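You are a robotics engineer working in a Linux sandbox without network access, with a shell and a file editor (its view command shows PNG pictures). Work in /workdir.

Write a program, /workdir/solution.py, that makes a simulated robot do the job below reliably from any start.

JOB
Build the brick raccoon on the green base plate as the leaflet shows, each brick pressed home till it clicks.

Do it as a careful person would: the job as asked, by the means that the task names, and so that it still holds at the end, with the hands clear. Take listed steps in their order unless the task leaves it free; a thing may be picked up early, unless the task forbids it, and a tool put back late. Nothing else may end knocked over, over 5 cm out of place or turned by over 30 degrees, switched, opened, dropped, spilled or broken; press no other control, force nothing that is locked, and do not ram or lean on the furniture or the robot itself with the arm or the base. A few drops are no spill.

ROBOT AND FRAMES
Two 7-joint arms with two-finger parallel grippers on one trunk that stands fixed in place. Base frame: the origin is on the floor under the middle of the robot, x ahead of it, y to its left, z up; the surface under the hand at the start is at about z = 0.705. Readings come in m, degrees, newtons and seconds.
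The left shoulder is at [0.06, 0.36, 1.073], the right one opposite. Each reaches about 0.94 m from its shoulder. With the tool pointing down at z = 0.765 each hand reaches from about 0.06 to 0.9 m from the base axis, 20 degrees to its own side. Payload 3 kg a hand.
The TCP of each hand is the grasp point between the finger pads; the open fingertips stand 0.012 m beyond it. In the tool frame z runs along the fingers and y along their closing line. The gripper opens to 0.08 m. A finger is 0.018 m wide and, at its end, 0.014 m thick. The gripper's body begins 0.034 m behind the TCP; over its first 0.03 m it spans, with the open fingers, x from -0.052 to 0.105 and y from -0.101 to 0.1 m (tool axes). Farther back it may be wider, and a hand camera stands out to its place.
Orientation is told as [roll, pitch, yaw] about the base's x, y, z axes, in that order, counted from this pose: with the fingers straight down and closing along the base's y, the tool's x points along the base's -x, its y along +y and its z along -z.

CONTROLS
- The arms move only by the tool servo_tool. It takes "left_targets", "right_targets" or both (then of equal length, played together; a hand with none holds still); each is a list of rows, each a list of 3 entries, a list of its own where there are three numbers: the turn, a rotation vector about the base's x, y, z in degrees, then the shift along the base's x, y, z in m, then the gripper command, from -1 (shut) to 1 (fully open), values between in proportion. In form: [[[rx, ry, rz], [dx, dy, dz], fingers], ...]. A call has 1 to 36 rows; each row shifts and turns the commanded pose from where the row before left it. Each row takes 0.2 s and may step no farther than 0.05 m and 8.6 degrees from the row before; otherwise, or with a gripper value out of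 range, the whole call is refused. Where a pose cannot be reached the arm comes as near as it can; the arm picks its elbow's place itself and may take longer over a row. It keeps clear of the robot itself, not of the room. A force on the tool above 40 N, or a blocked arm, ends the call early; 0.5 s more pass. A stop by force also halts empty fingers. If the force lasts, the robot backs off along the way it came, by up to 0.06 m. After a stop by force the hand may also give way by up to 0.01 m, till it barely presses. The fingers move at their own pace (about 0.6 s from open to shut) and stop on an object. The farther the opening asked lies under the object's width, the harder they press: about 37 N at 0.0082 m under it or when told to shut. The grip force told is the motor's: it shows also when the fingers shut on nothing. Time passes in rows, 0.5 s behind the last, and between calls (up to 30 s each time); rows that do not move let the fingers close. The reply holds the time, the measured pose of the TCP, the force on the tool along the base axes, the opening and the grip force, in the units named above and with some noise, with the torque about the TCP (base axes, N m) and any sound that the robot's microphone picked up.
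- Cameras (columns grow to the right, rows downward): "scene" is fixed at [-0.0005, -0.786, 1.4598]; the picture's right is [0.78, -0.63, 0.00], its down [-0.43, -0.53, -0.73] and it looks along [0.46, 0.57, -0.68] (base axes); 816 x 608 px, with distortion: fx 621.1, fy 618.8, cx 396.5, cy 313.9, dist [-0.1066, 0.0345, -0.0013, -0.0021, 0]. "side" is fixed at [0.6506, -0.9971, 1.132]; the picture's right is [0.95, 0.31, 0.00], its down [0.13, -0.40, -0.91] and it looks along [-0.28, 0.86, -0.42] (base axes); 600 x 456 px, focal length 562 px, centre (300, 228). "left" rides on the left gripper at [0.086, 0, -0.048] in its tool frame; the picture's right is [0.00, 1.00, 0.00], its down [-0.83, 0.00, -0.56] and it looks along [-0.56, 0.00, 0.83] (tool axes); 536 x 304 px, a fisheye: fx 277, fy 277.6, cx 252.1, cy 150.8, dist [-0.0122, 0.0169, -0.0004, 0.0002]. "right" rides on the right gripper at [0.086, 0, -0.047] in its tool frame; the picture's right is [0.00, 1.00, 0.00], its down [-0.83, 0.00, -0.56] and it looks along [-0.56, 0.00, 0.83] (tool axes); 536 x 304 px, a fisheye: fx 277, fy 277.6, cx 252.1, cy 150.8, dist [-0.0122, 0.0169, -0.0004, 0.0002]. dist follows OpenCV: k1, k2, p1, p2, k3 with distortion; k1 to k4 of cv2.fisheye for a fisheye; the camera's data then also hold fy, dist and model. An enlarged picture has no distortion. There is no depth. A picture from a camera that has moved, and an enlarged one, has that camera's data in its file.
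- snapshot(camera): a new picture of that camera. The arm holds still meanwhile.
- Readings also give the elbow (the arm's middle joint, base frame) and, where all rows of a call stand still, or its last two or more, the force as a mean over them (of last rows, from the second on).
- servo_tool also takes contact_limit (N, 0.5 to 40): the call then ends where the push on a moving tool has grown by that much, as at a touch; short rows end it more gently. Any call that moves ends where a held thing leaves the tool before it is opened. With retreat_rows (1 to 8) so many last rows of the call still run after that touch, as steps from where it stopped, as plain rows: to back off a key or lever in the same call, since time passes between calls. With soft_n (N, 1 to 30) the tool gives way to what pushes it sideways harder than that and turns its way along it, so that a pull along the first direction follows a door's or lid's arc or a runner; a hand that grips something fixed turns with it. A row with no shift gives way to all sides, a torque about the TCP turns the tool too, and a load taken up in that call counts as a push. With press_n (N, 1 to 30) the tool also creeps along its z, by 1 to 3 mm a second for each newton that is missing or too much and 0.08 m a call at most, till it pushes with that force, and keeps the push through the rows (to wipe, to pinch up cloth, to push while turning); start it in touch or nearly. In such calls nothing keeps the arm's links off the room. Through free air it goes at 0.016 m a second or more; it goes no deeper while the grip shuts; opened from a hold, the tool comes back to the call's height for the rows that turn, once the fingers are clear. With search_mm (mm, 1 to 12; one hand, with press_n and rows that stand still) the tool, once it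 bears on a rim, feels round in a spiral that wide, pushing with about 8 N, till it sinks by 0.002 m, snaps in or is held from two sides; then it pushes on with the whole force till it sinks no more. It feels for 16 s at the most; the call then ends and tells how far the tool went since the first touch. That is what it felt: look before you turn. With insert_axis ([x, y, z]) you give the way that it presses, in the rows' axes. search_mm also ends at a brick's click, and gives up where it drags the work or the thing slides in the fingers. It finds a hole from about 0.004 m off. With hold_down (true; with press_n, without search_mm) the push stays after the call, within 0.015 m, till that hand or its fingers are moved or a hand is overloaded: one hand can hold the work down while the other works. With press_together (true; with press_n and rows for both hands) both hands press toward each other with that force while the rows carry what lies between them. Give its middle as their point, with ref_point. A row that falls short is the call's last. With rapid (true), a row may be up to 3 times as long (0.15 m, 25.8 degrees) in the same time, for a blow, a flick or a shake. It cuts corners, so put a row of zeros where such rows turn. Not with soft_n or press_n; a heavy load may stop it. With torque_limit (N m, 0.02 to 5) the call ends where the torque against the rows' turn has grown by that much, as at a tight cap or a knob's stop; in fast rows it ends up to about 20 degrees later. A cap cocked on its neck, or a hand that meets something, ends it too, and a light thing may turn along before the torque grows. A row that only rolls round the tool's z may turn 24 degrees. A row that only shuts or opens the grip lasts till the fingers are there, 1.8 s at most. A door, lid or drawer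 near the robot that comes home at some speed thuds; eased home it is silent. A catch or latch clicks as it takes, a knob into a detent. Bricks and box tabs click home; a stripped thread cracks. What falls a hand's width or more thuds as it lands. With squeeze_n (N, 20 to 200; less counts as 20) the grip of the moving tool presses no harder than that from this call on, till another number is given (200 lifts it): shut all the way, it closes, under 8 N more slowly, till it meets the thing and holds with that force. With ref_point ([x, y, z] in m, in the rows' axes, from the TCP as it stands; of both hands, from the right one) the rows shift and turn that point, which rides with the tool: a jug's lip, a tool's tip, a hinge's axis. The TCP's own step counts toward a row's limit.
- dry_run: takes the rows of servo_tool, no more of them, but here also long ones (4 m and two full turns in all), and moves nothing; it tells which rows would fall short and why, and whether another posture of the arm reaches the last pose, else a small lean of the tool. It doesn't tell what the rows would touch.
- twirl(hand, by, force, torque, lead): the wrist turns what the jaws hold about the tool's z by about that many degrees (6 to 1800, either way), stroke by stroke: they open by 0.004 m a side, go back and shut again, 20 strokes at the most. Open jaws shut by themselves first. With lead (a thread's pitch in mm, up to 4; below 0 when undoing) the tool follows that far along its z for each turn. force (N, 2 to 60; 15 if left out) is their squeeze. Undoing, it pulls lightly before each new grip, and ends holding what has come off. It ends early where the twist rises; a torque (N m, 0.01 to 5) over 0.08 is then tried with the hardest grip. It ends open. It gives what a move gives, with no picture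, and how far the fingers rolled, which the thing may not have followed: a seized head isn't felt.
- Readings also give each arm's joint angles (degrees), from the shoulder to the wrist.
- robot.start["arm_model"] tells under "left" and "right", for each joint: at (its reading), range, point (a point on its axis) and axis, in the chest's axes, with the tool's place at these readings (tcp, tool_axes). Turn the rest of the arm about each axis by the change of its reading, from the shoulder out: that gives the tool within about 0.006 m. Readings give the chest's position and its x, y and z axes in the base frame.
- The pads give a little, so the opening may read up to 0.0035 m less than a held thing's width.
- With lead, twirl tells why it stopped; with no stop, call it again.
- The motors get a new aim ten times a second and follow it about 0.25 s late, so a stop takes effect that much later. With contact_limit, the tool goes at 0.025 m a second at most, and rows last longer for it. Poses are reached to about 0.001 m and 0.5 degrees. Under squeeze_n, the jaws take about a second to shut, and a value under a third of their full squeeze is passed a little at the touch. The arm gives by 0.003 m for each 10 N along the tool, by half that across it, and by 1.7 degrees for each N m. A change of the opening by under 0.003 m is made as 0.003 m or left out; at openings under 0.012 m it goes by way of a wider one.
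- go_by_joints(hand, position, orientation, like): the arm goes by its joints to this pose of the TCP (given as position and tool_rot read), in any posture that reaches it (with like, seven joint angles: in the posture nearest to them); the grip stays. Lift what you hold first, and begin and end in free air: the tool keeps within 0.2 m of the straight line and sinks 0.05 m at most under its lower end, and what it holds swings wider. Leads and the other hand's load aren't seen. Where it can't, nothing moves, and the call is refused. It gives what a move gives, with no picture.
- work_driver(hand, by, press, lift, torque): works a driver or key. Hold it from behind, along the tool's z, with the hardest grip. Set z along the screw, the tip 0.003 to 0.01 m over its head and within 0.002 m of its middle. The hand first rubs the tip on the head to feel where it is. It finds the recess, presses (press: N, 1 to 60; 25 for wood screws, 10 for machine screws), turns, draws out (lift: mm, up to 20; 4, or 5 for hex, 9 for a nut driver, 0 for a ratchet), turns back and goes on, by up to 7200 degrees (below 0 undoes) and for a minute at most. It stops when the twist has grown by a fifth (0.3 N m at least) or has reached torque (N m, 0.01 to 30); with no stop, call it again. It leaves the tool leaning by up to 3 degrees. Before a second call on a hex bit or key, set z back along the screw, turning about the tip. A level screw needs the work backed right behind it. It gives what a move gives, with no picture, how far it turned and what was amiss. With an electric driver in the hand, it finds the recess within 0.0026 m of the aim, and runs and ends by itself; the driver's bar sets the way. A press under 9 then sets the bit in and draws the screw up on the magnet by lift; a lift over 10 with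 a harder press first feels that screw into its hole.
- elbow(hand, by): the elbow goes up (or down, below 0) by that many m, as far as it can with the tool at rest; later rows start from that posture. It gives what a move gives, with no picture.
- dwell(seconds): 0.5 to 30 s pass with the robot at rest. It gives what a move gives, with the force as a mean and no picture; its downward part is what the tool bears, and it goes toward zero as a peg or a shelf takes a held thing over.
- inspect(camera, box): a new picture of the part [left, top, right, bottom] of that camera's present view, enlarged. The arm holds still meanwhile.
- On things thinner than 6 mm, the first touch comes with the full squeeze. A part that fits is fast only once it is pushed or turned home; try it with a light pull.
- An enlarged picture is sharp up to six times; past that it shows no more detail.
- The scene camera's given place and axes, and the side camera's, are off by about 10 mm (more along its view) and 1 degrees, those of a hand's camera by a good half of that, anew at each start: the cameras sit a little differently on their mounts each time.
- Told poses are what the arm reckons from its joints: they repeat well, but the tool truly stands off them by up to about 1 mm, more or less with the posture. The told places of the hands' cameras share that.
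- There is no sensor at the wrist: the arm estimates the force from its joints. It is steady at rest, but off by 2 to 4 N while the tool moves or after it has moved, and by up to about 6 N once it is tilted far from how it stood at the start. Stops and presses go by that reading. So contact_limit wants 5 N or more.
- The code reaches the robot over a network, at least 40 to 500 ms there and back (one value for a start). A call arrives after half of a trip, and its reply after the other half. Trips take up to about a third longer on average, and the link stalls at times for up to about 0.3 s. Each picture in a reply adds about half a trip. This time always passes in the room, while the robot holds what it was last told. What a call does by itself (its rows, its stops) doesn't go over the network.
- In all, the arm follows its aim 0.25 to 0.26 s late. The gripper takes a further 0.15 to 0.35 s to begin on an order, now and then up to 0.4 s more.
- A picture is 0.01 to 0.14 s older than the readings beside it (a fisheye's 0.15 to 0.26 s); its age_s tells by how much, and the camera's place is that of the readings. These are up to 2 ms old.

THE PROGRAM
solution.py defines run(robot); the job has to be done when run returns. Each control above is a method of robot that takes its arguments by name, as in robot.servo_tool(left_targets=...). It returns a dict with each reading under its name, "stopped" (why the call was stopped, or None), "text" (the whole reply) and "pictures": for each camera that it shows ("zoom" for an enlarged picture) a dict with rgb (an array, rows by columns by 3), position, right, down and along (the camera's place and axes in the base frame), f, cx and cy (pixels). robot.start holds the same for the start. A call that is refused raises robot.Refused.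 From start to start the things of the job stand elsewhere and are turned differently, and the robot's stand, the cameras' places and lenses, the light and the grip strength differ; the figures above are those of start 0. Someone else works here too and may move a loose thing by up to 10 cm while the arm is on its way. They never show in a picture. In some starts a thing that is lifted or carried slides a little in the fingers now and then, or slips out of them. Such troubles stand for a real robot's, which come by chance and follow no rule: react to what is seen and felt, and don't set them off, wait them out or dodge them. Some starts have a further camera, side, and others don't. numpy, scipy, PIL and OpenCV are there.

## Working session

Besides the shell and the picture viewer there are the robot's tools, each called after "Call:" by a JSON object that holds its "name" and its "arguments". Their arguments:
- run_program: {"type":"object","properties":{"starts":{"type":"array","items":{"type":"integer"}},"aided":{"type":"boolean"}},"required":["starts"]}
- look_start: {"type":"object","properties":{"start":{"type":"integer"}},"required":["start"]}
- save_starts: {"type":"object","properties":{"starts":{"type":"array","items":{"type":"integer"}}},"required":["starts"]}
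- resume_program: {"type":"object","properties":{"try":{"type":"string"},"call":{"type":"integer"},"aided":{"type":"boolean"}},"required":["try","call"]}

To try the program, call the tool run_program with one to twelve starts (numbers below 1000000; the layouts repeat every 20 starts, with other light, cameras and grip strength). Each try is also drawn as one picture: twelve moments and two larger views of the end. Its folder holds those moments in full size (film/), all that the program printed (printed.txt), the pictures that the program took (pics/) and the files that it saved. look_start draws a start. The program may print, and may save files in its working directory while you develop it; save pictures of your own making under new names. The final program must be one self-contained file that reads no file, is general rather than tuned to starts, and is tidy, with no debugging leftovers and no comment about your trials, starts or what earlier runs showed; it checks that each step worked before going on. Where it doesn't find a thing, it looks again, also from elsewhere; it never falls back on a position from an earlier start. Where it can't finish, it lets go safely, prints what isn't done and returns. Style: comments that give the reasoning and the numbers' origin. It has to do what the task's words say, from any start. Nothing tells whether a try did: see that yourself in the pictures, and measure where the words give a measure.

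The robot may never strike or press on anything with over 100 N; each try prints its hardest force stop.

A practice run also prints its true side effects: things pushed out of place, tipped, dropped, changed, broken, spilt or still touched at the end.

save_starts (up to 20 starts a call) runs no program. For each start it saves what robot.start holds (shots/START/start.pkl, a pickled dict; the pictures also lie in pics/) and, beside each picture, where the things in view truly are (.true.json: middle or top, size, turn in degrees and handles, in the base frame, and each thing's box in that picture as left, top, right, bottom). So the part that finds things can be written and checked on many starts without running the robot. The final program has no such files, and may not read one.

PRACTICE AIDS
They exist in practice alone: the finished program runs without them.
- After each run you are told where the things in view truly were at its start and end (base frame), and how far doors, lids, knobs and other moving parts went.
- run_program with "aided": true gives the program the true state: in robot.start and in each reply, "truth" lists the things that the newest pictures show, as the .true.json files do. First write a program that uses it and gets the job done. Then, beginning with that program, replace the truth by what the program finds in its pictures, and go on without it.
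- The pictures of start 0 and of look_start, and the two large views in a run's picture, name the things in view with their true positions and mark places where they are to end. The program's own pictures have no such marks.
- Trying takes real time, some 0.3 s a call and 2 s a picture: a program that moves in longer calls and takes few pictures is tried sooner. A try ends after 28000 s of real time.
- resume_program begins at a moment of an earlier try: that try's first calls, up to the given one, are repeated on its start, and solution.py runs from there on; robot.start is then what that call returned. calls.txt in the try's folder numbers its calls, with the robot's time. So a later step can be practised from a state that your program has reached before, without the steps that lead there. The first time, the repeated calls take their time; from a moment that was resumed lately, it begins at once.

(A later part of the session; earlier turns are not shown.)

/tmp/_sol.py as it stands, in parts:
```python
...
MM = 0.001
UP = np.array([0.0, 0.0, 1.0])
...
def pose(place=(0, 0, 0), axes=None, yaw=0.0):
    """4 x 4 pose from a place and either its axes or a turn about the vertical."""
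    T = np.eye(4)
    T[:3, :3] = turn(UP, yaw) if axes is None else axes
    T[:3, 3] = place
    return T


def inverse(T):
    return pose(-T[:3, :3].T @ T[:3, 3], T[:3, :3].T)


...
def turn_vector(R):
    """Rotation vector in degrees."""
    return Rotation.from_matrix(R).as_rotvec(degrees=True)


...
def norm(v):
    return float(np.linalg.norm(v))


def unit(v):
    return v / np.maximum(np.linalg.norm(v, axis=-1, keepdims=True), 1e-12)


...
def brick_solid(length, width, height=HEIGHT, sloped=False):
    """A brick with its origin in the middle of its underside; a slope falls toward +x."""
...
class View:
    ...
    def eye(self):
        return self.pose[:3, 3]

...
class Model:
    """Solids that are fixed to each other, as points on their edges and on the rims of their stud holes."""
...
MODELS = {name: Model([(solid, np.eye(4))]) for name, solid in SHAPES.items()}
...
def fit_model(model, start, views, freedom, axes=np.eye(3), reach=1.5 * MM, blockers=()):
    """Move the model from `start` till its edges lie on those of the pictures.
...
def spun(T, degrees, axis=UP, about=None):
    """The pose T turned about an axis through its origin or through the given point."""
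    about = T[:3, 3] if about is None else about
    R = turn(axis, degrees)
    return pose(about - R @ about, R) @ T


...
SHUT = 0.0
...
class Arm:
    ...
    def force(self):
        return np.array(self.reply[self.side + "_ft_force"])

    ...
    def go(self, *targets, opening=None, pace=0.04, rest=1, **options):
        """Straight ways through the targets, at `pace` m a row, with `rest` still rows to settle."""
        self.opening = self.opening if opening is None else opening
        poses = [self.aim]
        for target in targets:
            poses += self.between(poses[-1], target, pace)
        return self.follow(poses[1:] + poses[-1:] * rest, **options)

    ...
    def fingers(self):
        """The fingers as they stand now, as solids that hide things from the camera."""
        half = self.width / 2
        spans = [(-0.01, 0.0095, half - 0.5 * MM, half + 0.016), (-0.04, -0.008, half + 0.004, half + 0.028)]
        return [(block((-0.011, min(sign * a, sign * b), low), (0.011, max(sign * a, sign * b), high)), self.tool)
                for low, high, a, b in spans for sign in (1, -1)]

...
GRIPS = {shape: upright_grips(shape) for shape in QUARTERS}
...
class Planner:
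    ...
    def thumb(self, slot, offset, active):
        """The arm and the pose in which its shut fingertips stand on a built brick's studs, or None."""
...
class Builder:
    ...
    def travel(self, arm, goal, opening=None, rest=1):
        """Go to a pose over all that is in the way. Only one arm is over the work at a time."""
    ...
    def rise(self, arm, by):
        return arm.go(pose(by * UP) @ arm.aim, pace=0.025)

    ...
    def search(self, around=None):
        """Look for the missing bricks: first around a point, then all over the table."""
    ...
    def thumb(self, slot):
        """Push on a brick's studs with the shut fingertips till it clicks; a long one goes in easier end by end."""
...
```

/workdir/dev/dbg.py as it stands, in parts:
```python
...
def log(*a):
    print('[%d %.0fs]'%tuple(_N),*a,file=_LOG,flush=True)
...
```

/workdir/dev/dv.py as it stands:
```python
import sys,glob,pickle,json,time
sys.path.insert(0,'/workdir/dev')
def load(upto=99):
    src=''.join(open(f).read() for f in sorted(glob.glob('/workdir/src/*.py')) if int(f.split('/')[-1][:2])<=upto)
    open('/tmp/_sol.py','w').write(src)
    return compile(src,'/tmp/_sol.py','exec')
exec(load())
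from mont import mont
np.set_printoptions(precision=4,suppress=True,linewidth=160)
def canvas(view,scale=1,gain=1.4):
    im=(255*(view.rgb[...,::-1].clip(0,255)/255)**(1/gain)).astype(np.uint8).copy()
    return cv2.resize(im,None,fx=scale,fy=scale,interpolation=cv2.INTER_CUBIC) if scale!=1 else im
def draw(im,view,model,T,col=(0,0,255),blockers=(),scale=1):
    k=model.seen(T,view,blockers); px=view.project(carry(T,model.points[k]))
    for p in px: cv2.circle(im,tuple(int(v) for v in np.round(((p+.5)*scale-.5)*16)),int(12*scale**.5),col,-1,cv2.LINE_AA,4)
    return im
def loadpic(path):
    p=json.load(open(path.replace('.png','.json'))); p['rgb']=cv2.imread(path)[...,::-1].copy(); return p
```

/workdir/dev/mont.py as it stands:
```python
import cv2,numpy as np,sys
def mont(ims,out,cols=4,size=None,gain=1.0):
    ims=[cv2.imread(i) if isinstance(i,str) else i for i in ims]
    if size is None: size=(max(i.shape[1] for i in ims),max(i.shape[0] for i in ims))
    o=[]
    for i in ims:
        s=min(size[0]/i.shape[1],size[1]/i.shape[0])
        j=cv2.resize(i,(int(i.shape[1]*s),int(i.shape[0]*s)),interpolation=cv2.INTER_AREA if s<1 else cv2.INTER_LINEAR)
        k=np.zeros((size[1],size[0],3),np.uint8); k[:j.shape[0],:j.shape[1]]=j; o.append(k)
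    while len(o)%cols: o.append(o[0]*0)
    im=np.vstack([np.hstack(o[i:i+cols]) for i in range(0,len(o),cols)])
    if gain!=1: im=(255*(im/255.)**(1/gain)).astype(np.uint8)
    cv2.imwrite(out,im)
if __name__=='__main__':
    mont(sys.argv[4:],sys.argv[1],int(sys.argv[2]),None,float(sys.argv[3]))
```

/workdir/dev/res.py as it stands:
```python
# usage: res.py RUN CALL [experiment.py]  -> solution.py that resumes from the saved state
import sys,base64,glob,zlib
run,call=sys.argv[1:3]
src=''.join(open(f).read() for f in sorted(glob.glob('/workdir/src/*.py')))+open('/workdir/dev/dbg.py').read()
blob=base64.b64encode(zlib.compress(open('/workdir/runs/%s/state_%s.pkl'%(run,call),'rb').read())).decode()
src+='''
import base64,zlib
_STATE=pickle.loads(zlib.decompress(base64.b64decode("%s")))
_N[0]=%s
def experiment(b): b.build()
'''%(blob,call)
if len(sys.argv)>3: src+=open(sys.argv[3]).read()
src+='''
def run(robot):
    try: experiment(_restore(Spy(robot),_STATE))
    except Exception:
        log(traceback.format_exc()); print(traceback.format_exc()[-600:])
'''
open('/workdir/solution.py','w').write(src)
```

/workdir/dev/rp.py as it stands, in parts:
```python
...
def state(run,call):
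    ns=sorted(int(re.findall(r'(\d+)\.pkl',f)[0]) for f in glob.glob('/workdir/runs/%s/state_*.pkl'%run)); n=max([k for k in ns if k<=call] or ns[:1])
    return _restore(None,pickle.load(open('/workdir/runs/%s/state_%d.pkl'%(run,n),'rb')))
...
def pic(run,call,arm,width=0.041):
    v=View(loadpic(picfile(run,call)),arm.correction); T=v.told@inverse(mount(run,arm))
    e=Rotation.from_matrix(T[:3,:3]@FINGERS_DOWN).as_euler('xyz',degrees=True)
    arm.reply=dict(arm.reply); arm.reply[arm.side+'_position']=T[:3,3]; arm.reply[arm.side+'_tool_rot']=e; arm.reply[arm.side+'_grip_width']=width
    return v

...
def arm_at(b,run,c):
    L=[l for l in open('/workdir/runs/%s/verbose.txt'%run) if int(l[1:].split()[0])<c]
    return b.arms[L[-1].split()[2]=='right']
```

```bash
cd /workdir && grep -h "PRESS\|FILL step 8\|FILL step 9: black slope at stud -3" runs/023_start11[2479]/log.txt runs/023_start118/log.txt | awk '/FILL step 8/{p=1} /FILL step 9/{p=0; print ""} p' | cut -c1-210
```

```text
[417 751s] == FILL step 8: grey 2x6 at stud -1
[442 787s]   PRESS False taken 2x6 at (-0.4 -0.3) 2.9|6 2.9|9 2.8|11 2.8|15 2.7|18 2.5|22 2.3|26 2.2|28 2.1|30 -2.1|25 -1.9|1 -1.8|2 drift (0.2 -0.2)
[459 806s]   PRESS True taken None at (0.8 -0.2) 1.1|3 1.1|8 1.1|12 1.1|14 1.1|17 1.1|20 1.1|23 1.1|28 1.1|29 1.1|30 1.1|32 -1.3|30 -1.3|1 drift (0.2 0.4)

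[513 861s] == FILL step 8: grey 2x6 at stud -1
[541 901s]   PRESS False taken 2x6 at (-0.1 0.1) 3.7|4 3.6|8 3.5|12 3.4|16 3.2|19 3.2|23 2.8|25 1.7|26 -0.6|26 -0.9|29 -1.0|31 -1.1|32 -2.1|32 -1.8|1 -1.5|-1 drift (0.4 -0.1)
[558 921s]   PRESS True taken None at (-0.2 0.0) 1.8|3 1.7|8 1.7|11 1.7|14 1.7|17 1.7|20 1.5|24 1.3|26 1.1|29 1.1|30 1.1|32 -0.6|30 -0.6|1 drift (-0.4 0.3)

[413 779s] == FILL step 8: grey 2x6 at stud -1
[436 822s]   PRESS False taken 2x6 at (0.0 -0.4) 3.3|8 3.1|11 3.1|14 3.0|18 2.9|21 2.8|25 2.7|30 2.6|32 2.5|34 2.4|6 2.5|1 drift (0.1 -1.1)
[452 842s]   PRESS False taken None at (-0.3 -0.6) 2.2|7 1.9|11 1.8|14 1.7|18 1.8|22 1.8|27 1.8|29 1.8|31 1.7|33 1.7|34 1.8|6 1.9|3 drift (-0.4 -1.0)
[467 861s]   PRESS False taken None at (-0.4 -0.0) 2.1|4 2.1|8 2.1|11 2.0|17 2.0|20 0.2|20 0.2|23 0.2|29 0.2|31 0.1|32 0.1|34 0.4|3 0.4|1 drift (-0.1 -0.4)
[482 880s]   PRESS False taken None at (0.1 -0.5) 2.0|6 1.9|10 2.0|14 1.9|19 1.4|22 -0.5|22 -0.5|26 -0.5|28 -0.5|31 -0.5|32 -0.5|33 -0.5|2 -0.5|2 drift (0.0 -0.1)
[491 891s]   PRESS True taken None at (-0.0 -0.3) 0.4|0 -0.1|4 -0.1|8 -0.1|11 -0.1|15 -0.5|19 -0.4|0 drift (-0.5 -0.5)

[440 752s] == FILL step 8: grey 2x6 at stud -1
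[476 811s]   PRESS False taken 2x6 at (-0.3 -0.1) 3.6|4 3.5|10 3.4|13 3.3|17 3.2|18 3.2|22 3.1|25 2.8|28 2.7|30 2.6|33 2.5|2 2.5|2 drift (-0.4 0.1)
[494 831s]   PRESS False taken None at (0.3 -0.1) 1.0|3 0.9|6 0.9|9 0.9|13 0.9|17 0.9|19 0.9|22 0.9|26 0.9|28 0.9|30 0.9|32 0.8|33 0.9|2 0.9|0 drift (-0.4 0.1)
[510 849s]   PRESS False taken None at (0.4 -0.2) 1.1|2 1.1|6 1.1|10 1.0|12 1.0|16 1.0|20 -0.8|22 -0.8|24 -0.9|27 -0.9|31 -0.9|32 -0.9|34 -0.5|0 -0.5|-0 drift (-0.2 -0.0)
[528 869s]   PRESS False taken None at (-0.0 0.1) 0.8|0 0.8|4 0.8|7 0.7|10 0.7|13 0.5|15 -0.2|18 -0.3|21 -1.7|21 -1.7|25 -1.7|28 -1.7|29 -1.7|33 -1.7|34 -1.5|-1 -0.6|-2 drift (-0.2 -0.5)
[538 880s]   PRESS True taken None at (-0.6 -0.3) 0.3|-0 -1.2|1 -1.2|6 -1.2|8 -1.2|12 -1.2|15 -1.7|18 -1.6|1 drift (-0.5 -0.3)

[428 718s] == FILL step 8: grey 2x6 at stud -1
[454 760s]   PRESS False taken 2x6 at (-0.3 -0.1) 4.3|6 4.1|10 4.0|14 4.0|17 3.9|19 3.4|23 2.9|25 1.8|27 0.5|27 0.2|29 0.1|30 -0.0|31 -0.2|33 -0.2|1 -0.2|1 drift (0.3 -0.3)
[471 780s]   PRESS False BLOCKED None at (0.2 0.6) 3.0|6 3.0|10 3.0|12 3.0|17 3.0|20 3.0|24 3.0|27 3.0|28 2.9|31 2.9|33 2.8|34 2.8|6 2.9|1 drift (0.8 0.5)
[488 799s]   PRESS False taken None at (0.0 0.1) 2.8|5 2.9|9 2.9|12 2.8|15 2.8|19 1.0|19 1.0|22 1.0|27 1.0|28 1.0|29 1.0|31 1.0|32 0.9|35 1.2|3 1.2|2 drift (0.1 0.2)
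[503 817s]   PRESS False taken None at (0.2 0.4) 2.9|6 2.9|10 2.9|13 2.9|17 2.8|20 2.1|22 0.2|24 0.2|27 0.2|30 0.2|32 0.1|34 0.2|2 0.2|1 drift (-0.1 0.5)
[513 828s]   PRESS True taken None at (-0.1 0.2) 0.7|3 0.8|5 0.7|8 0.7|11 0.6|14 0.5|17 0.3|21 0.5|1 drift (0.1 0.7)
```

```bash
cd /workdir && awk -F'[][ ]' '$2>=487' runs/023_start115/log.txt | grep -v "THUMB.*False\|PLAN\|notice\|elbow" | sed -e 's/  */ /g' -e 's/| stops so far.*//' | cut -c1-220; python3 - <<'EOF'
import re,glob,collections
T=collections.defaultdict(list)
for d in sorted(glob.glob('/workdir/runs/02[13]*')):
    cur=None; row=[]
    for l in open(d+'/log.txt'):
        if 'FILL' in l: cur=l.split('FILL')[1].strip(); first=True
        m=re.search(r'PRESS (\w+) taken (\w+) at \(.*?\) (.*) drift',l)
        if m and first:
            first=False; s=[tuple(map(float,x.split('|'))) for x in m[3].split()]
            T[cur].append('%d%s'%(max(f for g,f in s),'' if m[1]=='True' else '!'))
for k,v in T.items(): print('%-34s'%k,' '.join('%-3s'%x for x in v))
EOF
```

```text
[487 982s] PRESS False BLOCKED slope at (0.0 0.3) 5.7|14 5.8|2 drift (-0.0 0.4)
[489 984s] held q 0.83 [ 0.04 -0.15 0.09] mm rot [-0. 0. 0.01] cpu 0.2
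[489 984s] track {} ('q 0.91', '(0.5311 0.0583 0.7050 y76.8)', 'tilt', [0.04, 0.07], 'last 0.89') cpu 0.6
[502 1002s] PRESS False taken slope at (-0.2 -0.1) 3.2|7 2.8|11 1.7|13 1.7|18 1.6|23 1.5|28 1.4|30 1.4|32 1.0|33 1.0|4 1.0|4 drift (-0.1 0.2)
[505 1006s] track {} ('q 0.79', '(0.5308 0.0586 0.7052 y76.6)', 'tilt', [0.2, 0.13], 'last 0.39') cpu 0.6
[516 1022s] servo left 2 {} pos [0.5183, 0.004, 0.8815] F [-1.0, 0.1, 2.9] w 0.0101 heard: click, pop, pop, pop 
[517 1024s] PRESS True taken None at (0.8 -0.2) 0.8|2 0.8|7 0.7|11 0.7|15 0.6|18 0.5|25 0.4|28 0.4|30 0.3|33 0.1|3 0.3|1 drift (-0.2 0.4)
[519 1025s] track {} ('q 0.86', '(0.5328 0.0575 0.7056 y77.5)', 'tilt', [0.74, 0.19], 'last 0.80') cpu 0.6
[531 1043s] PRESS False taken None at (0.2 0.3) 0.3|2 0.2|8 0.2|12 0.2|16 0.1|20 0.1|24 0.1|28 0.1|30 -0.0|34 0.3|2 0.4|1 drift (-0.2 0.6)
[532 1045s] finish True joined 16 built 19 DOUBT
[544 1062s] PRESS False taken None at (-0.3 0.7) 0.3|2 0.2|7 0.2|12 0.2|15 0.1|19 0.1|24 0.1|27 0.1|32 0.1|34 0.3|3 0.4|1 drift (-0.7 1.6)
[551 1072s] servo left 2 {} pos [0.5299, 0.0425, 0.8632] F [-2.6, 4.4, 22.3] w 0.0006 heard: click 
[552 1073s] PRESS True taken None at (-0.1 0.3) 1.5|4 1.5|10 1.5|15 1.4|18 1.0|22 1.1|2 drift (0.8 0.2)
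[553 1075s] THUMB step 8: grey 2x6 at stud -1 True
[553 1075s] FIRM done 17 19
[553 1075s] == FILL step 9: black slope at stud +1
[558 1086s] pick True w 0.031
[560 1090s] held q 0.93 [ 0.8 0.03 -1.03] mm rot [-0. 0. 0.] cpu 0.2
[560 1090s] track {} ('q 0.74', '(0.5333 0.0571 0.7056 y77.6)', 'tilt', [0.52, 0.37], 'last 0.89') cpu 0.9
[562 1094s] held q 0.91 [ 0.04 0.31 -0.3 ] mm rot [-0. 0. 0.] cpu 0.2
[562 1094s] track {} ('q 0.74', '(0.5332 0.0569 0.7057 y77.7)', 'tilt', [0.51, 0.28], 'last 0.69') cpu 0.9
[567 1102s] servo left 3 {} pos [0.5367, 0.0705, 0.8677] F [-1.2, 2.2, 7.0] w 0.031 heard: click 
[570 1106s] PRESS True taken slope at (-0.1 -0.2) 3.4|7 2.1|9 0.7|11 0.6|0 drift (0.4 -0.0)
[573 1108s] track {} ('q 0.76', '(0.5329 0.0571 0.7053 y77.7)', 'tilt', [0.31, 0.53], 'last 0.74') cpu 1.0
[573 1108s] finish True joined 18 built 20 DOUBT
[576 1116s] servo left 2 {} pos [0.5379, 0.0802, 0.8822] F [-3.4, 0.5, 7.5] w 0.0 heard: click 
[577 1117s] PRESS True taken None at (-0.4 -0.0) 0.9|2 0.8|8 0.9|1 drift (-0.4 -0.0)
[578 1118s] THUMB step 9: black slope at stud +1 True
[590 1136s] PRESS False taken None at (0.2 -0.3) 0.7|3 0.6|7 0.5|11 0.5|16 0.4|19 0.3|24 0.3|28 0.4|31 0.3|33 0.6|3 0.7|1 drift (-0.5 -0.2)
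[602 1153s] PRESS False taken None at (0.3 0.3) 0.7|4 0.7|8 0.7|13 0.7|17 0.7|20 0.7|25 0.6|31 0.6|33 0.6|2 0.7|2 drift (0.2 0.4)
[614 1170s] PRESS False taken None at (-0.5 0.3) 0.7|3 0.8|9 0.7|13 0.7|16 0.7|21 0.7|25 0.7|31 0.7|34 0.8|5 0.8|2 drift (-0.5 0.4)
[615 1171s] FIRM done 19 20
step 2: black 2x3 at stud -3       15  14  17  15  17  15  16  17  16  18  17  19  16  14 
step 2: black 2x3 at stud +1       15  15  15  13  16  15  19  15  16  18  16  22  16  31!
step 2: grey 2x2 at stud +4        11  11  11  9   11  10  12  10  11  13  11  12  9   10 
step 3: grey 2x6 at stud -1        22  21  21  20  28  27  19  22  21  22  21  21  21  21 
step 3: black 2x2 at stud +4       11  12  11  10  13  12  11  10  10  10  11  17  13  25 
step 4: white 2x2 at stud -1       12  13  12  13  12  18  11  11  9   10  10  14  10  14 
step 4: grey 2x2 at stud -3        10  11  15  10  9   11  10  11  12  10  11  17  19  7  
step 4: grey 2x2 at stud +1        12  14  12  11  16  11  14  11  15  12  9   10  11  10 
step 4: grey 2x2 at stud +4        13  14  10  9   11  11  10  10  11  9   10  11  9   28 
step 5: white 2x2 at stud -1       10  13  11  10  15  12  11  9   11  10  14  10  9   11 
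step 5: grey slope at stud -3      10  11  26  10  12  14  10  11  8   10  8   10  20  10 
step 5: grey slope at stud +1      14  11  13  10  13  9   12  8   10  10  14  10  8   11 
step 5: black slope at stud +4     13  12  11  10  11  19  11  12  20  10  8   13  10  10 
step 6: white 2x6 at stud -1       21  20  21  19  22  20  21  19  20  19  20  18  19  21 
step 7: grey 2x2 at stud -1        12  11  10  12  11  13  12  12  11  10  13  8   10  9  
step 7: black 2x2 at stud -3       18  12  11  10  14  12  10  10  12  10  10  14  16  10 
step 7: black 2x2 at stud +1       11  10  15  10  12  13  12  10  34! 11  13  11  8   10 
step 8: grey 2x6 at stud -1        32  34  29  32  36! 33  30! 34  32! 33! 32  34! 33! 33!
step 9: black slope at stud -3     13  13  15  16  13  12  10  11  10  33! 12  11  26  12 
step 9: black slope at stud +1     12  30  35! 10  14  14  13  10  11  11  14  32  9   11 
```

```bash
cd /workdir && ls runs/023_start113/state_* runs/023_start116/state_* | sort -t_ -k4 -n | tail -50 | tr '\n' ' '; cat > /tmp/exp1.py <<'EOF'
def experiment(b):
    slot=b.scene.built[-1]
    for arm in (b.active, b.arms[b.active is b.arms[0]]):
      for k in (0.7,1.1,1.5):
        ch=b.planner.thumb(slot,0,arm)
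        if ch[0] is not arm: log('other arm'); continue
        tool=ch[1]
        b.travel(arm,pose(8*MM*UP)@tool,SHUT,rest=3)
        i=unit((arm.shoulder-tool[:3,3])*[1,1,0]); side=np.cross(UP,i)*arm.sign
        inward=i*k*(arm.shoulder[2]-tool[2,3]); depth=0; out=[]
        while arm.force[2]<26 and depth<0.03:
            load=max(0.0,depth+(arm.tool-tool)[2,3]-4*MM)
            arm.go(pose(load*inward-depth*UP)@tool,pushing=True,pace=3*MM); depth+=2.2*MM
            d=(arm.tool-tool)[:3,3]*1000; F=arm.force
            out.append('%.0f:(%.1f %.1f|%.1f %.1f|%s)'%(F[2],F@i,F@side,d@i,d@side,np.round(np.array(arm.reply[arm.side+'_wrist_torque'])@tool[:3,:2],2)))
        arm.go(arm.tool,pushing=True,pace=6*MM); b.rise(arm,0.012)
        log('K',arm.side,k,'r %.3f'%norm((arm.shoulder-tool[:3,3])[:2]),' '.join(out))
EOF
grep -n "FILL step 9" runs/023_start113/log.txt runs/023_start116/log.txt
```

```text
runs/023_start113/state_107.pkl runs/023_start113/state_130.pkl runs/023_start113/state_153.pkl runs/023_start113/state_175.pkl runs/023_start113/state_198.pkl runs/023_start113/state_223.pkl runs/023_start113/state_243.pkl runs/023_start113/state_274.pkl runs/023_start113/state_295.pkl runs/023_start113/state_329.pkl runs/023_start113/state_351.pkl runs/023_start113/state_373.pkl runs/023_start113/state_38.pkl runs/023_start113/state_431.pkl runs/023_start113/state_462.pkl runs/023_start113/state_483.pkl runs/023_start113/state_513.pkl runs/023_start113/state_532.pkl runs/023_start113/state_66.pkl runs/023_start113/state_88.pkl runs/023_start116/state_112.pkl runs/023_start116/state_130.pkl runs/023_start116/state_150.pkl runs/023_start116/state_171.pkl runs/023_start116/state_193.pkl runs/023_start116/state_212.pkl runs/023_start116/state_231.pkl runs/023_start116/state_251.pkl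 runs/023_start116/state_285.pkl runs/023_start116/state_305.pkl runs/023_start116/state_339.pkl runs/023_start116/state_362.pkl runs/023_start116/state_38.pkl runs/023_start116/state_384.pkl runs/023_start116/state_405.pkl runs/023_start116/state_430.pkl runs/023_start116/state_461.pkl runs/023_start116/state_490.pkl runs/023_start116/state_509.pkl runs/023_start116/state_71.pkl runs/023_start113/log.txt:277:[513 912s] == FILL step 9: black slope at stud -3
runs/023_start113/log.txt:289:[532 947s] == FILL step 9: black slope at stud +1
runs/023_start116/log.txt:272:[490 934s] == FILL step 9: black slope at stud -3
runs/023_start116/log.txt:284:[509 966s] == FILL step 9: black slope at stud +1
```

```bash
cd /workdir && python dev/res.py 023_start116 490 /tmp/exp1.py
```

```text
(no output)
```

Call:
{"name": "resume_program", "arguments": {"try": "023_start116", "call": 490}}

```text
start 116: the program ran to its end; ended at 978 s after 35 calls; force stops 0; side effects: none; picture: runs/024_start116/film.png
truly, at the start (base frame, m): green base plate middle [0.724, 0.123, 0.71], turned 53.0 degrees; black two-by-three brick middle [0.74, -0.153, 0.722], turned -91.0 degrees; black two-by-three brick middle [0.563, -0.006, 0.717], turned -19.0 degrees; grey two-by-two brick middle [0.694, 0.358, 0.722], turned -79.0 degrees; grey two-by-six brick middle [0.567, 0.099, 0.717], turned 141.0 degrees; black two-by-two brick middle [0.722, 0.498, 0.722], turned 115.0 degrees; grey two-by-two brick middle [0.711, 0.589, 0.717], turned -165.0 degrees; white two-by-two brick middle [0.683, -0.381, 0.717], turned -179.0 degrees; grey two-by-two brick middle [0.672, -0.081, 0.722], turned -87.0 degrees; grey two-by-two brick middle [0.607, -0.079, 0.722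], turned 98.0 degrees; grey two-by-two sloped brick middle [0.628, 0.587, 0.717], turned -12.0 degrees; white two-by-two brick middle [0.641, 0.306, 0.722], turned 9.0 degrees; grey two-by-two sloped brick middle [0.763, -0.23, 0.722], turned -176.0 degrees; black two-by-two sloped brick middle [0.683, -0.228, 0.722], turned -125.0 degrees; white two-by-six brick middle [0.742, 0.341, 0.722], turned -89.0 degrees; black two-by-two brick middle [0.596, -0.426, 0.717], turned 22.0 degrees
truly, at the end (base frame, m): green base plate middle [0.739, 0.115, 0.71], turned 52.0 degrees; black two-by-three brick middle [0.755, 0.123, 0.723], turned -38.0 degrees; black two-by-three brick middle [0.716, 0.072, 0.723], turned -38.0 degrees; grey two-by-two brick middle [0.709, 0.077, 0.761], turned 142.0 degrees; grey two-by-six brick middle [0.729, 0.102, 0.742], turned 52.0 degrees; black two-by-two brick middle [0.778, 0.166, 0.742], turned 52.0 degrees; grey two-by-two brick middle [0.778, 0.166, 0.761], turned 52.0 degrees; white two-by-two brick middle [0.729, 0.102, 0.781], turned -128.0 degrees; grey two-by-two brick middle [0.749, 0.128, 0.761], turned -128.0 degrees; grey two-by-two brick middle [0.729, 0.102, 0.819], turned 142.0 degrees; grey two-by-two sloped brick middle [0.709, 0.077, 0.781], turned -128.0 degrees; white two-by-two brick middle [0.729, 0.102, 0.761], turned -128.0 degrees; grey two-by-two sloped brick middle [0.749, 0.128, 0.781], turned 52.0 degrees; black two-by-two sloped brick middle [0.683, -0.228, 0.722], turned -125.0 degrees; white two-by-six brick middle [0.729, 0.102, 0.8], turned -128.0 degrees; black two-by-two brick middle [0.71, 0.077, 0.819], turned 52.0 degrees
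```

```bash
cd /workdir && cat runs/024_start116/log.txt | sed 's/) /)\n    /g' | cut -c1-120
```

```text
[501 948s] K left 0.7 r 0.712 2:(0.6 0.2|0.8 -0.0|[-0.13  0.11])
    5:(0.8 1.0|-0.2 0.0|[-0.08  0.11])
    9:(3.0 0.9|-0.4 0.0|[-0.05  0.09])
    12:(2.0 1.0|-0.4 0.0|[-0.    0.06])
    15:(3.5 1.0|-0.4 0.0|[0.05 0.03])
    20:(2.9 1.1|-0.4 0.0|[0.07 0.03])
    23:(4.5 1.1|-0.4 0.0|[0.11 0.01])
    26:(6.2 0.9|-0.4 0.0|[ 0.14 -0.01])
[513 963s] K left 1.1 r 0.712 0:(0.0 3.2|1.1 -0.3|[-0.02  0.27])
    4:(1.9 3.3|-0.2 0.1|[-0.06  0.19])
    7:(3.2 3.1|-0.4 0.1|[-0.04  0.15])
    10:(2.4 3.4|-0.4 0.1|[-0.02  0.13])
    13:(4.0 3.3|-0.4 0.1|[0.03 0.12])
    18:(3.3 3.4|-0.4 0.1|[0.06 0.11])
    20:(1.7 3.6|-0.3 0.2|[0.07 0.11])
    24:(2.9 1.9|-0.3 0.2|[0.1 0.1])
    26:(1.1 2.0|-0.3 0.2|[0.1 0.1])
[525 978s] K left 1.5 r 0.712 2:(0.0 1.6|1.2 0.0|[-0.09  0.  ])
    4:(0.8 1.6|0.1 0.1|[ 0.04 -0.05])
    8:(2.4 1.3|-0.1 0.1|[ 0.07 -0.08])
    11:(1.5 1.4|-0.1 0.1|[ 0.1  -0.12])
    15:(3.0 1.3|-0.1 0.2|[ 0.14 -0.15])
    18:(1.7 1.5|-0.1 0.1|[ 0.16 -0.14])
    22:(0.9 1.5|-0.1 0.1|[ 0.17 -0.15])
    25:(2.1 -0.1|-0.1 0.1|[ 0.23 -0.16])
    28:(0.3 0.1|-0.0 0.2|[ 0.22 -0.16])
[525 978s] other arm
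[525 978s] other arm
[525 978s] other arm
```

```bash
cd /workdir && cat > dev/creep.py <<'EOF'
import re,glob,sys,numpy as np
for d in sorted(glob.glob('/workdir/runs/%s*'%sys.argv[1])):
    last=None; tot=np.zeros(3); steps=[]; prev=None
    for l in open(d+'/log.txt'):
        m=re.search(r"track .*'\((\S+) (\S+) (\S+) y(\S+)\)'",l)
        if m: last=np.array([float(m[1])*1000,float(m[2])*1000,float(m[4])])
        if 'finish True' in l:
            if prev is not None:
                s=last-prev; s[2]=(s[2]+90)%180-90
                if np.abs(s).max()<8: tot+=s; steps.append('%.1f'%s[0])
                else: steps.append('J')
            prev=last
    print(d.split('/')[-1],tot.round(1),' '.join(steps))
EOF
python dev/creep.py 023
```

```text
023_start112 [ 3.   2.  -1.8] 0.8 0.0 1.3 -1.3 0.6 0.3 0.3 0.5 -0.6 0.7 0.7 1.9 -0.5 -1.1 1.0 -1.3 -0.1 0.8 -1.0
023_start113 [ 4.1  1.6 -1. ] -0.1 0.2 0.3 1.2 0.7 0.6 0.1 -0.7 0.5 -0.7 0.5 0.8 0.2 1.4 0.7 -0.8 1.1 -1.4 -0.5
023_start114 [10.8  0.2  0.8] 0.9 0.7 1.6 0.3 -0.3 0.5 1.6 0.6 0.5 0.1 0.8 -0.2 -0.7 2.5 -1.3 2.6 -0.3 -0.5 1.4
023_start115 [10.2 -3.9  0.7] -0.2 1.2 0.9 -0.3 0.9 0.6 0.8 -1.2 0.5 1.2 0.9 -0.6 1.5 1.2 -0.3 0.3 0.6 2.1 0.1
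023_start116 [ 9.4 -5.5 -1.8] 1.0 0.8 0.3 0.5 0.4 1.3 0.7 -0.5 1.0 0.5 0.3 0.0 0.5 0.4 0.2 -0.1 1.8 0.2 0.1
023_start117 [ 9.1 -4.  -0.3] 0.0 0.6 1.0 0.8 -0.5 1.4 1.4 0.1 -0.1 -0.4 0.6 0.7 1.1 1.2 -0.3 0.2 1.9 -0.5 -0.1
023_start118 [13.5 -3.  -2.9] 2.1 1.3 0.5 1.3 0.8 0.5 0.1 1.3 -0.1 -0.3 1.0 1.5 0.4 1.1 -1.3 1.5 0.4 -0.1 1.5
023_start119 [11.8 -0.7  0.2] 2.6 1.9 0.1 -1.6 1.6 0.5 0.9 1.1 -1.2 2.0 -1.7 1.4 0.7 -0.4 -0.9 -0.3 3.3 2.1 -0.3
```

```bash
cd /workdir && cat > /tmp/t3.py <<'EOF'
import sys; sys.path.insert(0,'/workdir/dev')
import rp
from rp import *
cases=[]
for d in sorted(glob.glob('/workdir/runs/023*')):
    run=d.split('/')[-1]; cur=''
    for l in open(d+'/log.txt'):
        if 'FILL' in l: cur=l
        if 'PLAN' in l: shift='SHIFT' in l
        if 'held q' in l and 'slope' in cur and not shift: cases.append((run,int(l[1:].split()[0]),'black' in cur))
out=[]
import dv
for run,c,black in cases:
    b=state(run,c); arm=arm_at(b,run,c); v=pic(run,c,arm,0.0306); row=[]
    g=[g for g in GRIPS['slope'] if g.firm and g.cost<.1]
    fs=[fit_model(MODELS['slope'],arm.tool@inverse(x.pose),[v],[3*MM,.7*MM,3*MM,.1,.03,.2],arm.tool[:3,:3],blockers=arm.fingers()) for x in g]
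    f=max(fs,key=lambda f:f.quality)
    if f.pose[:3,0]@arm.tool[:3,0]<0 or f.quality<.45: continue
    for lip in (7.1,6.9,6.75,6.6):
        dv.SLOPE_LIP=lip*MM; m=Model([(brick_solid(2,2,sloped=True),np.eye(4))])
        s=fit_model(m,f.pose,[v],[3*MM,.7*MM,3*MM,.1,.03,.2],arm.tool[:3,:3],blockers=arm.fingers())
        t=max([fit_model(m,spun(f.pose,a,arm.tool[:3,1],arm.tool[:3,3]),[v],[3*MM,.7*MM,3*MM,.1,3,.2],arm.tool[:3,:3],blockers=arm.fingers()) for a in (0,4,-4)],key=lambda f:f.quality)
        row+=[s.quality,t.quality-s.quality,turn_vector((inverse(arm.tool)@t.pose@inverse(s.pose)@arm.tool)[:3,:3])[1]]
    out.append(row); print(run,c,black,np.round(row,2))
print(np.mean(out,0).round(2), np.max(out,0).round(2))
EOF
python /tmp/t3.py
```

```text
023_start112 282 False [ 0.57 -0.    0.06  0.56  0.   -0.29  0.55  0.   -0.12  0.55  0.    0.09]
023_start112 284 False [ 0.58  0.01 -3.48  0.6  -0.   -0.49  0.6  -0.   -0.07  0.6   0.    0.38]
023_start112 300 False [0.77 0.   0.13 0.79 0.01 0.57 0.78 0.02 0.93 0.76 0.04 1.26]
023_start112 302 False [0.74 0.   0.15 0.75 0.01 0.55 0.74 0.02 0.9  0.72 0.04 1.2 ]
023_start112 470 True [ 0.8   0.03 -2.36  0.84  0.    0.17  0.84  0.01  0.5   0.81  0.03  0.92]
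023_start112 472 True [ 0.8   0.02 -0.58  0.85  0.    0.09  0.85  0.01  0.39  0.82  0.03  0.84]
023_start113 316 False [0.72 0.01 0.46 0.73 0.01 1.6  0.72 0.03 0.93 0.72 0.02 1.16]
023_start113 318 False [0.73 0.01 0.38 0.75 0.01 0.78 0.74 0.03 1.1  0.72 0.05 1.4 ]
023_start113 521 True [ 0.68  0.01  0.47  0.69  0.01 -0.45  0.7   0.   -0.15  0.71  0.    0.18]
023_start113 523 True [ 0.69  0.01  0.61  0.72  0.   -0.52  0.73  0.   -0.07  0.74  0.    0.28]
023_start114 290 False [ 0.66 -0.    0.69  0.61  0.03  1.04  0.58  0.03  4.71  0.56  0.04  4.78]
023_start114 292 False [0.65 0.01 0.81 0.62 0.01 0.47 0.61 0.02 4.53 0.58 0.03 4.26]
023_start114 314 False [ 0.57  0.02 -3.22  0.59 -0.01 -0.36  0.59 -0.    0.09  0.58  0.01  0.54]
023_start114 316 False [ 0.66  0.04 -3.32  0.68  0.02 -2.76  0.69 -0.    0.4   0.68  0.01  2.38]
023_start115 285 False [ 0.84  0.04  1.27  0.87  0.02 -0.73  0.89  0.    0.03  0.87  0.02  0.77]
023_start115 287 False [ 0.88  0.04  1.3   0.9   0.02 -0.75  0.92  0.    0.    0.9   0.02  0.76]
023_start115 317 False [ 0.75 -0.01 -0.36  0.73 -0.    0.22  0.71 -0.    0.09  0.7   0.    3.88]
023_start115 319 False [ 0.71  0.01  0.49  0.7   0.02  3.83  0.71  0.   -0.38  0.72  0.   -0.05]
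023_start115 479 True [ 0.8   0.04 -4.45  0.8   0.04 -3.67  0.81  0.03 -1.22  0.84  0.   -0.71]
023_start115 481 True [ 0.74  0.13 -4.08  0.8   0.06 -3.24  0.83  0.04 -1.06  0.86  0.   -0.48]
023_start115 489 True [ 0.71  0.13 -4.02  0.76  0.07 -3.17  0.79  0.04 -0.97  0.82  0.   -0.38]
023_start116 325 False [ 0.52  0.01 -3.63  0.52  0.01 -3.61  0.54 -0.01 -0.52  0.52  0.02 -0.43]
023_start116 327 False [ 0.67  0.02 -2.48  0.7   0.   -0.15  0.7   0.    0.45  0.69  0.01  1.01]
023_start116 530 True [ 0.86  0.03 -3.88  0.84  0.06 -2.9   0.87  0.02 -0.91  0.89  0.   -0.19]
023_start116 532 True [ 0.83  0.04 -3.88  0.81  0.06 -2.91  0.84  0.02 -2.2   0.86  0.   -0.18]
023_start117 272 False [ 0.55  0.   -3.18  0.55  0.01 -0.33  0.55  0.    0.24  0.54  0.    0.75]
023_start117 274 False [ 0.58  0.03 -3.56  0.6   0.   -0.32  0.61  0.    0.29  0.6   0.    0.91]
023_start117 295 False [ 0.77  0.   -0.06  0.78 -0.    0.09  0.78  0.01  0.3   0.77  0.    0.54]
023_start117 297 False [ 0.8   0.   -0.2   0.81  0.    0.14  0.81  0.01  0.43  0.79  0.01  0.76]
023_start117 313 True [ 0.66  0.07 -1.62  0.74  0.01 -0.91  0.76  0.01 -0.3   0.77  0.01  0.29]
023_start117 315 True [ 0.69  0.04 -3.17  0.74  0.   -0.82  0.76  0.   -0.28  0.77  0.    0.4 ]
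023_start117 519 True [ 0.81  0.06 -4.37  0.77  0.09 -3.34  0.81  0.06 -2.59  0.84  0.02 -0.71]
023_start117 521 True [ 0.74  0.09 -4.29  0.71  0.12 -3.31  0.78  0.05 -2.58  0.81  0.01 -0.62]
023_start118 289 False [ 0.75 -0.    0.11  0.77 -0.   -0.06  0.78 -0.    0.12  0.77  0.01  0.32]
023_start118 291 False [0.78 0.01 0.56 0.78 0.02 0.77 0.77 0.03 0.91 0.75 0.04 1.04]
023_start118 523 True [ 0.65  0.05  2.76  0.65  0.03  3.67  0.67  0.01 -0.62  0.67 -0.    0.14]
023_start118 525 True [ 0.65  0.09 -3.51  0.7   0.03 -2.62  0.72  0.01 -0.55  0.72 -0.    0.12]
[ 0.71  0.03 -1.44  0.72  0.02 -0.64  0.73  0.01  0.07  0.73  0.01  0.75] [0.88 0.13 2.76 0.9  0.12 3.83 0.92 0.06 4.71 0.9  0.05 4.78]
```

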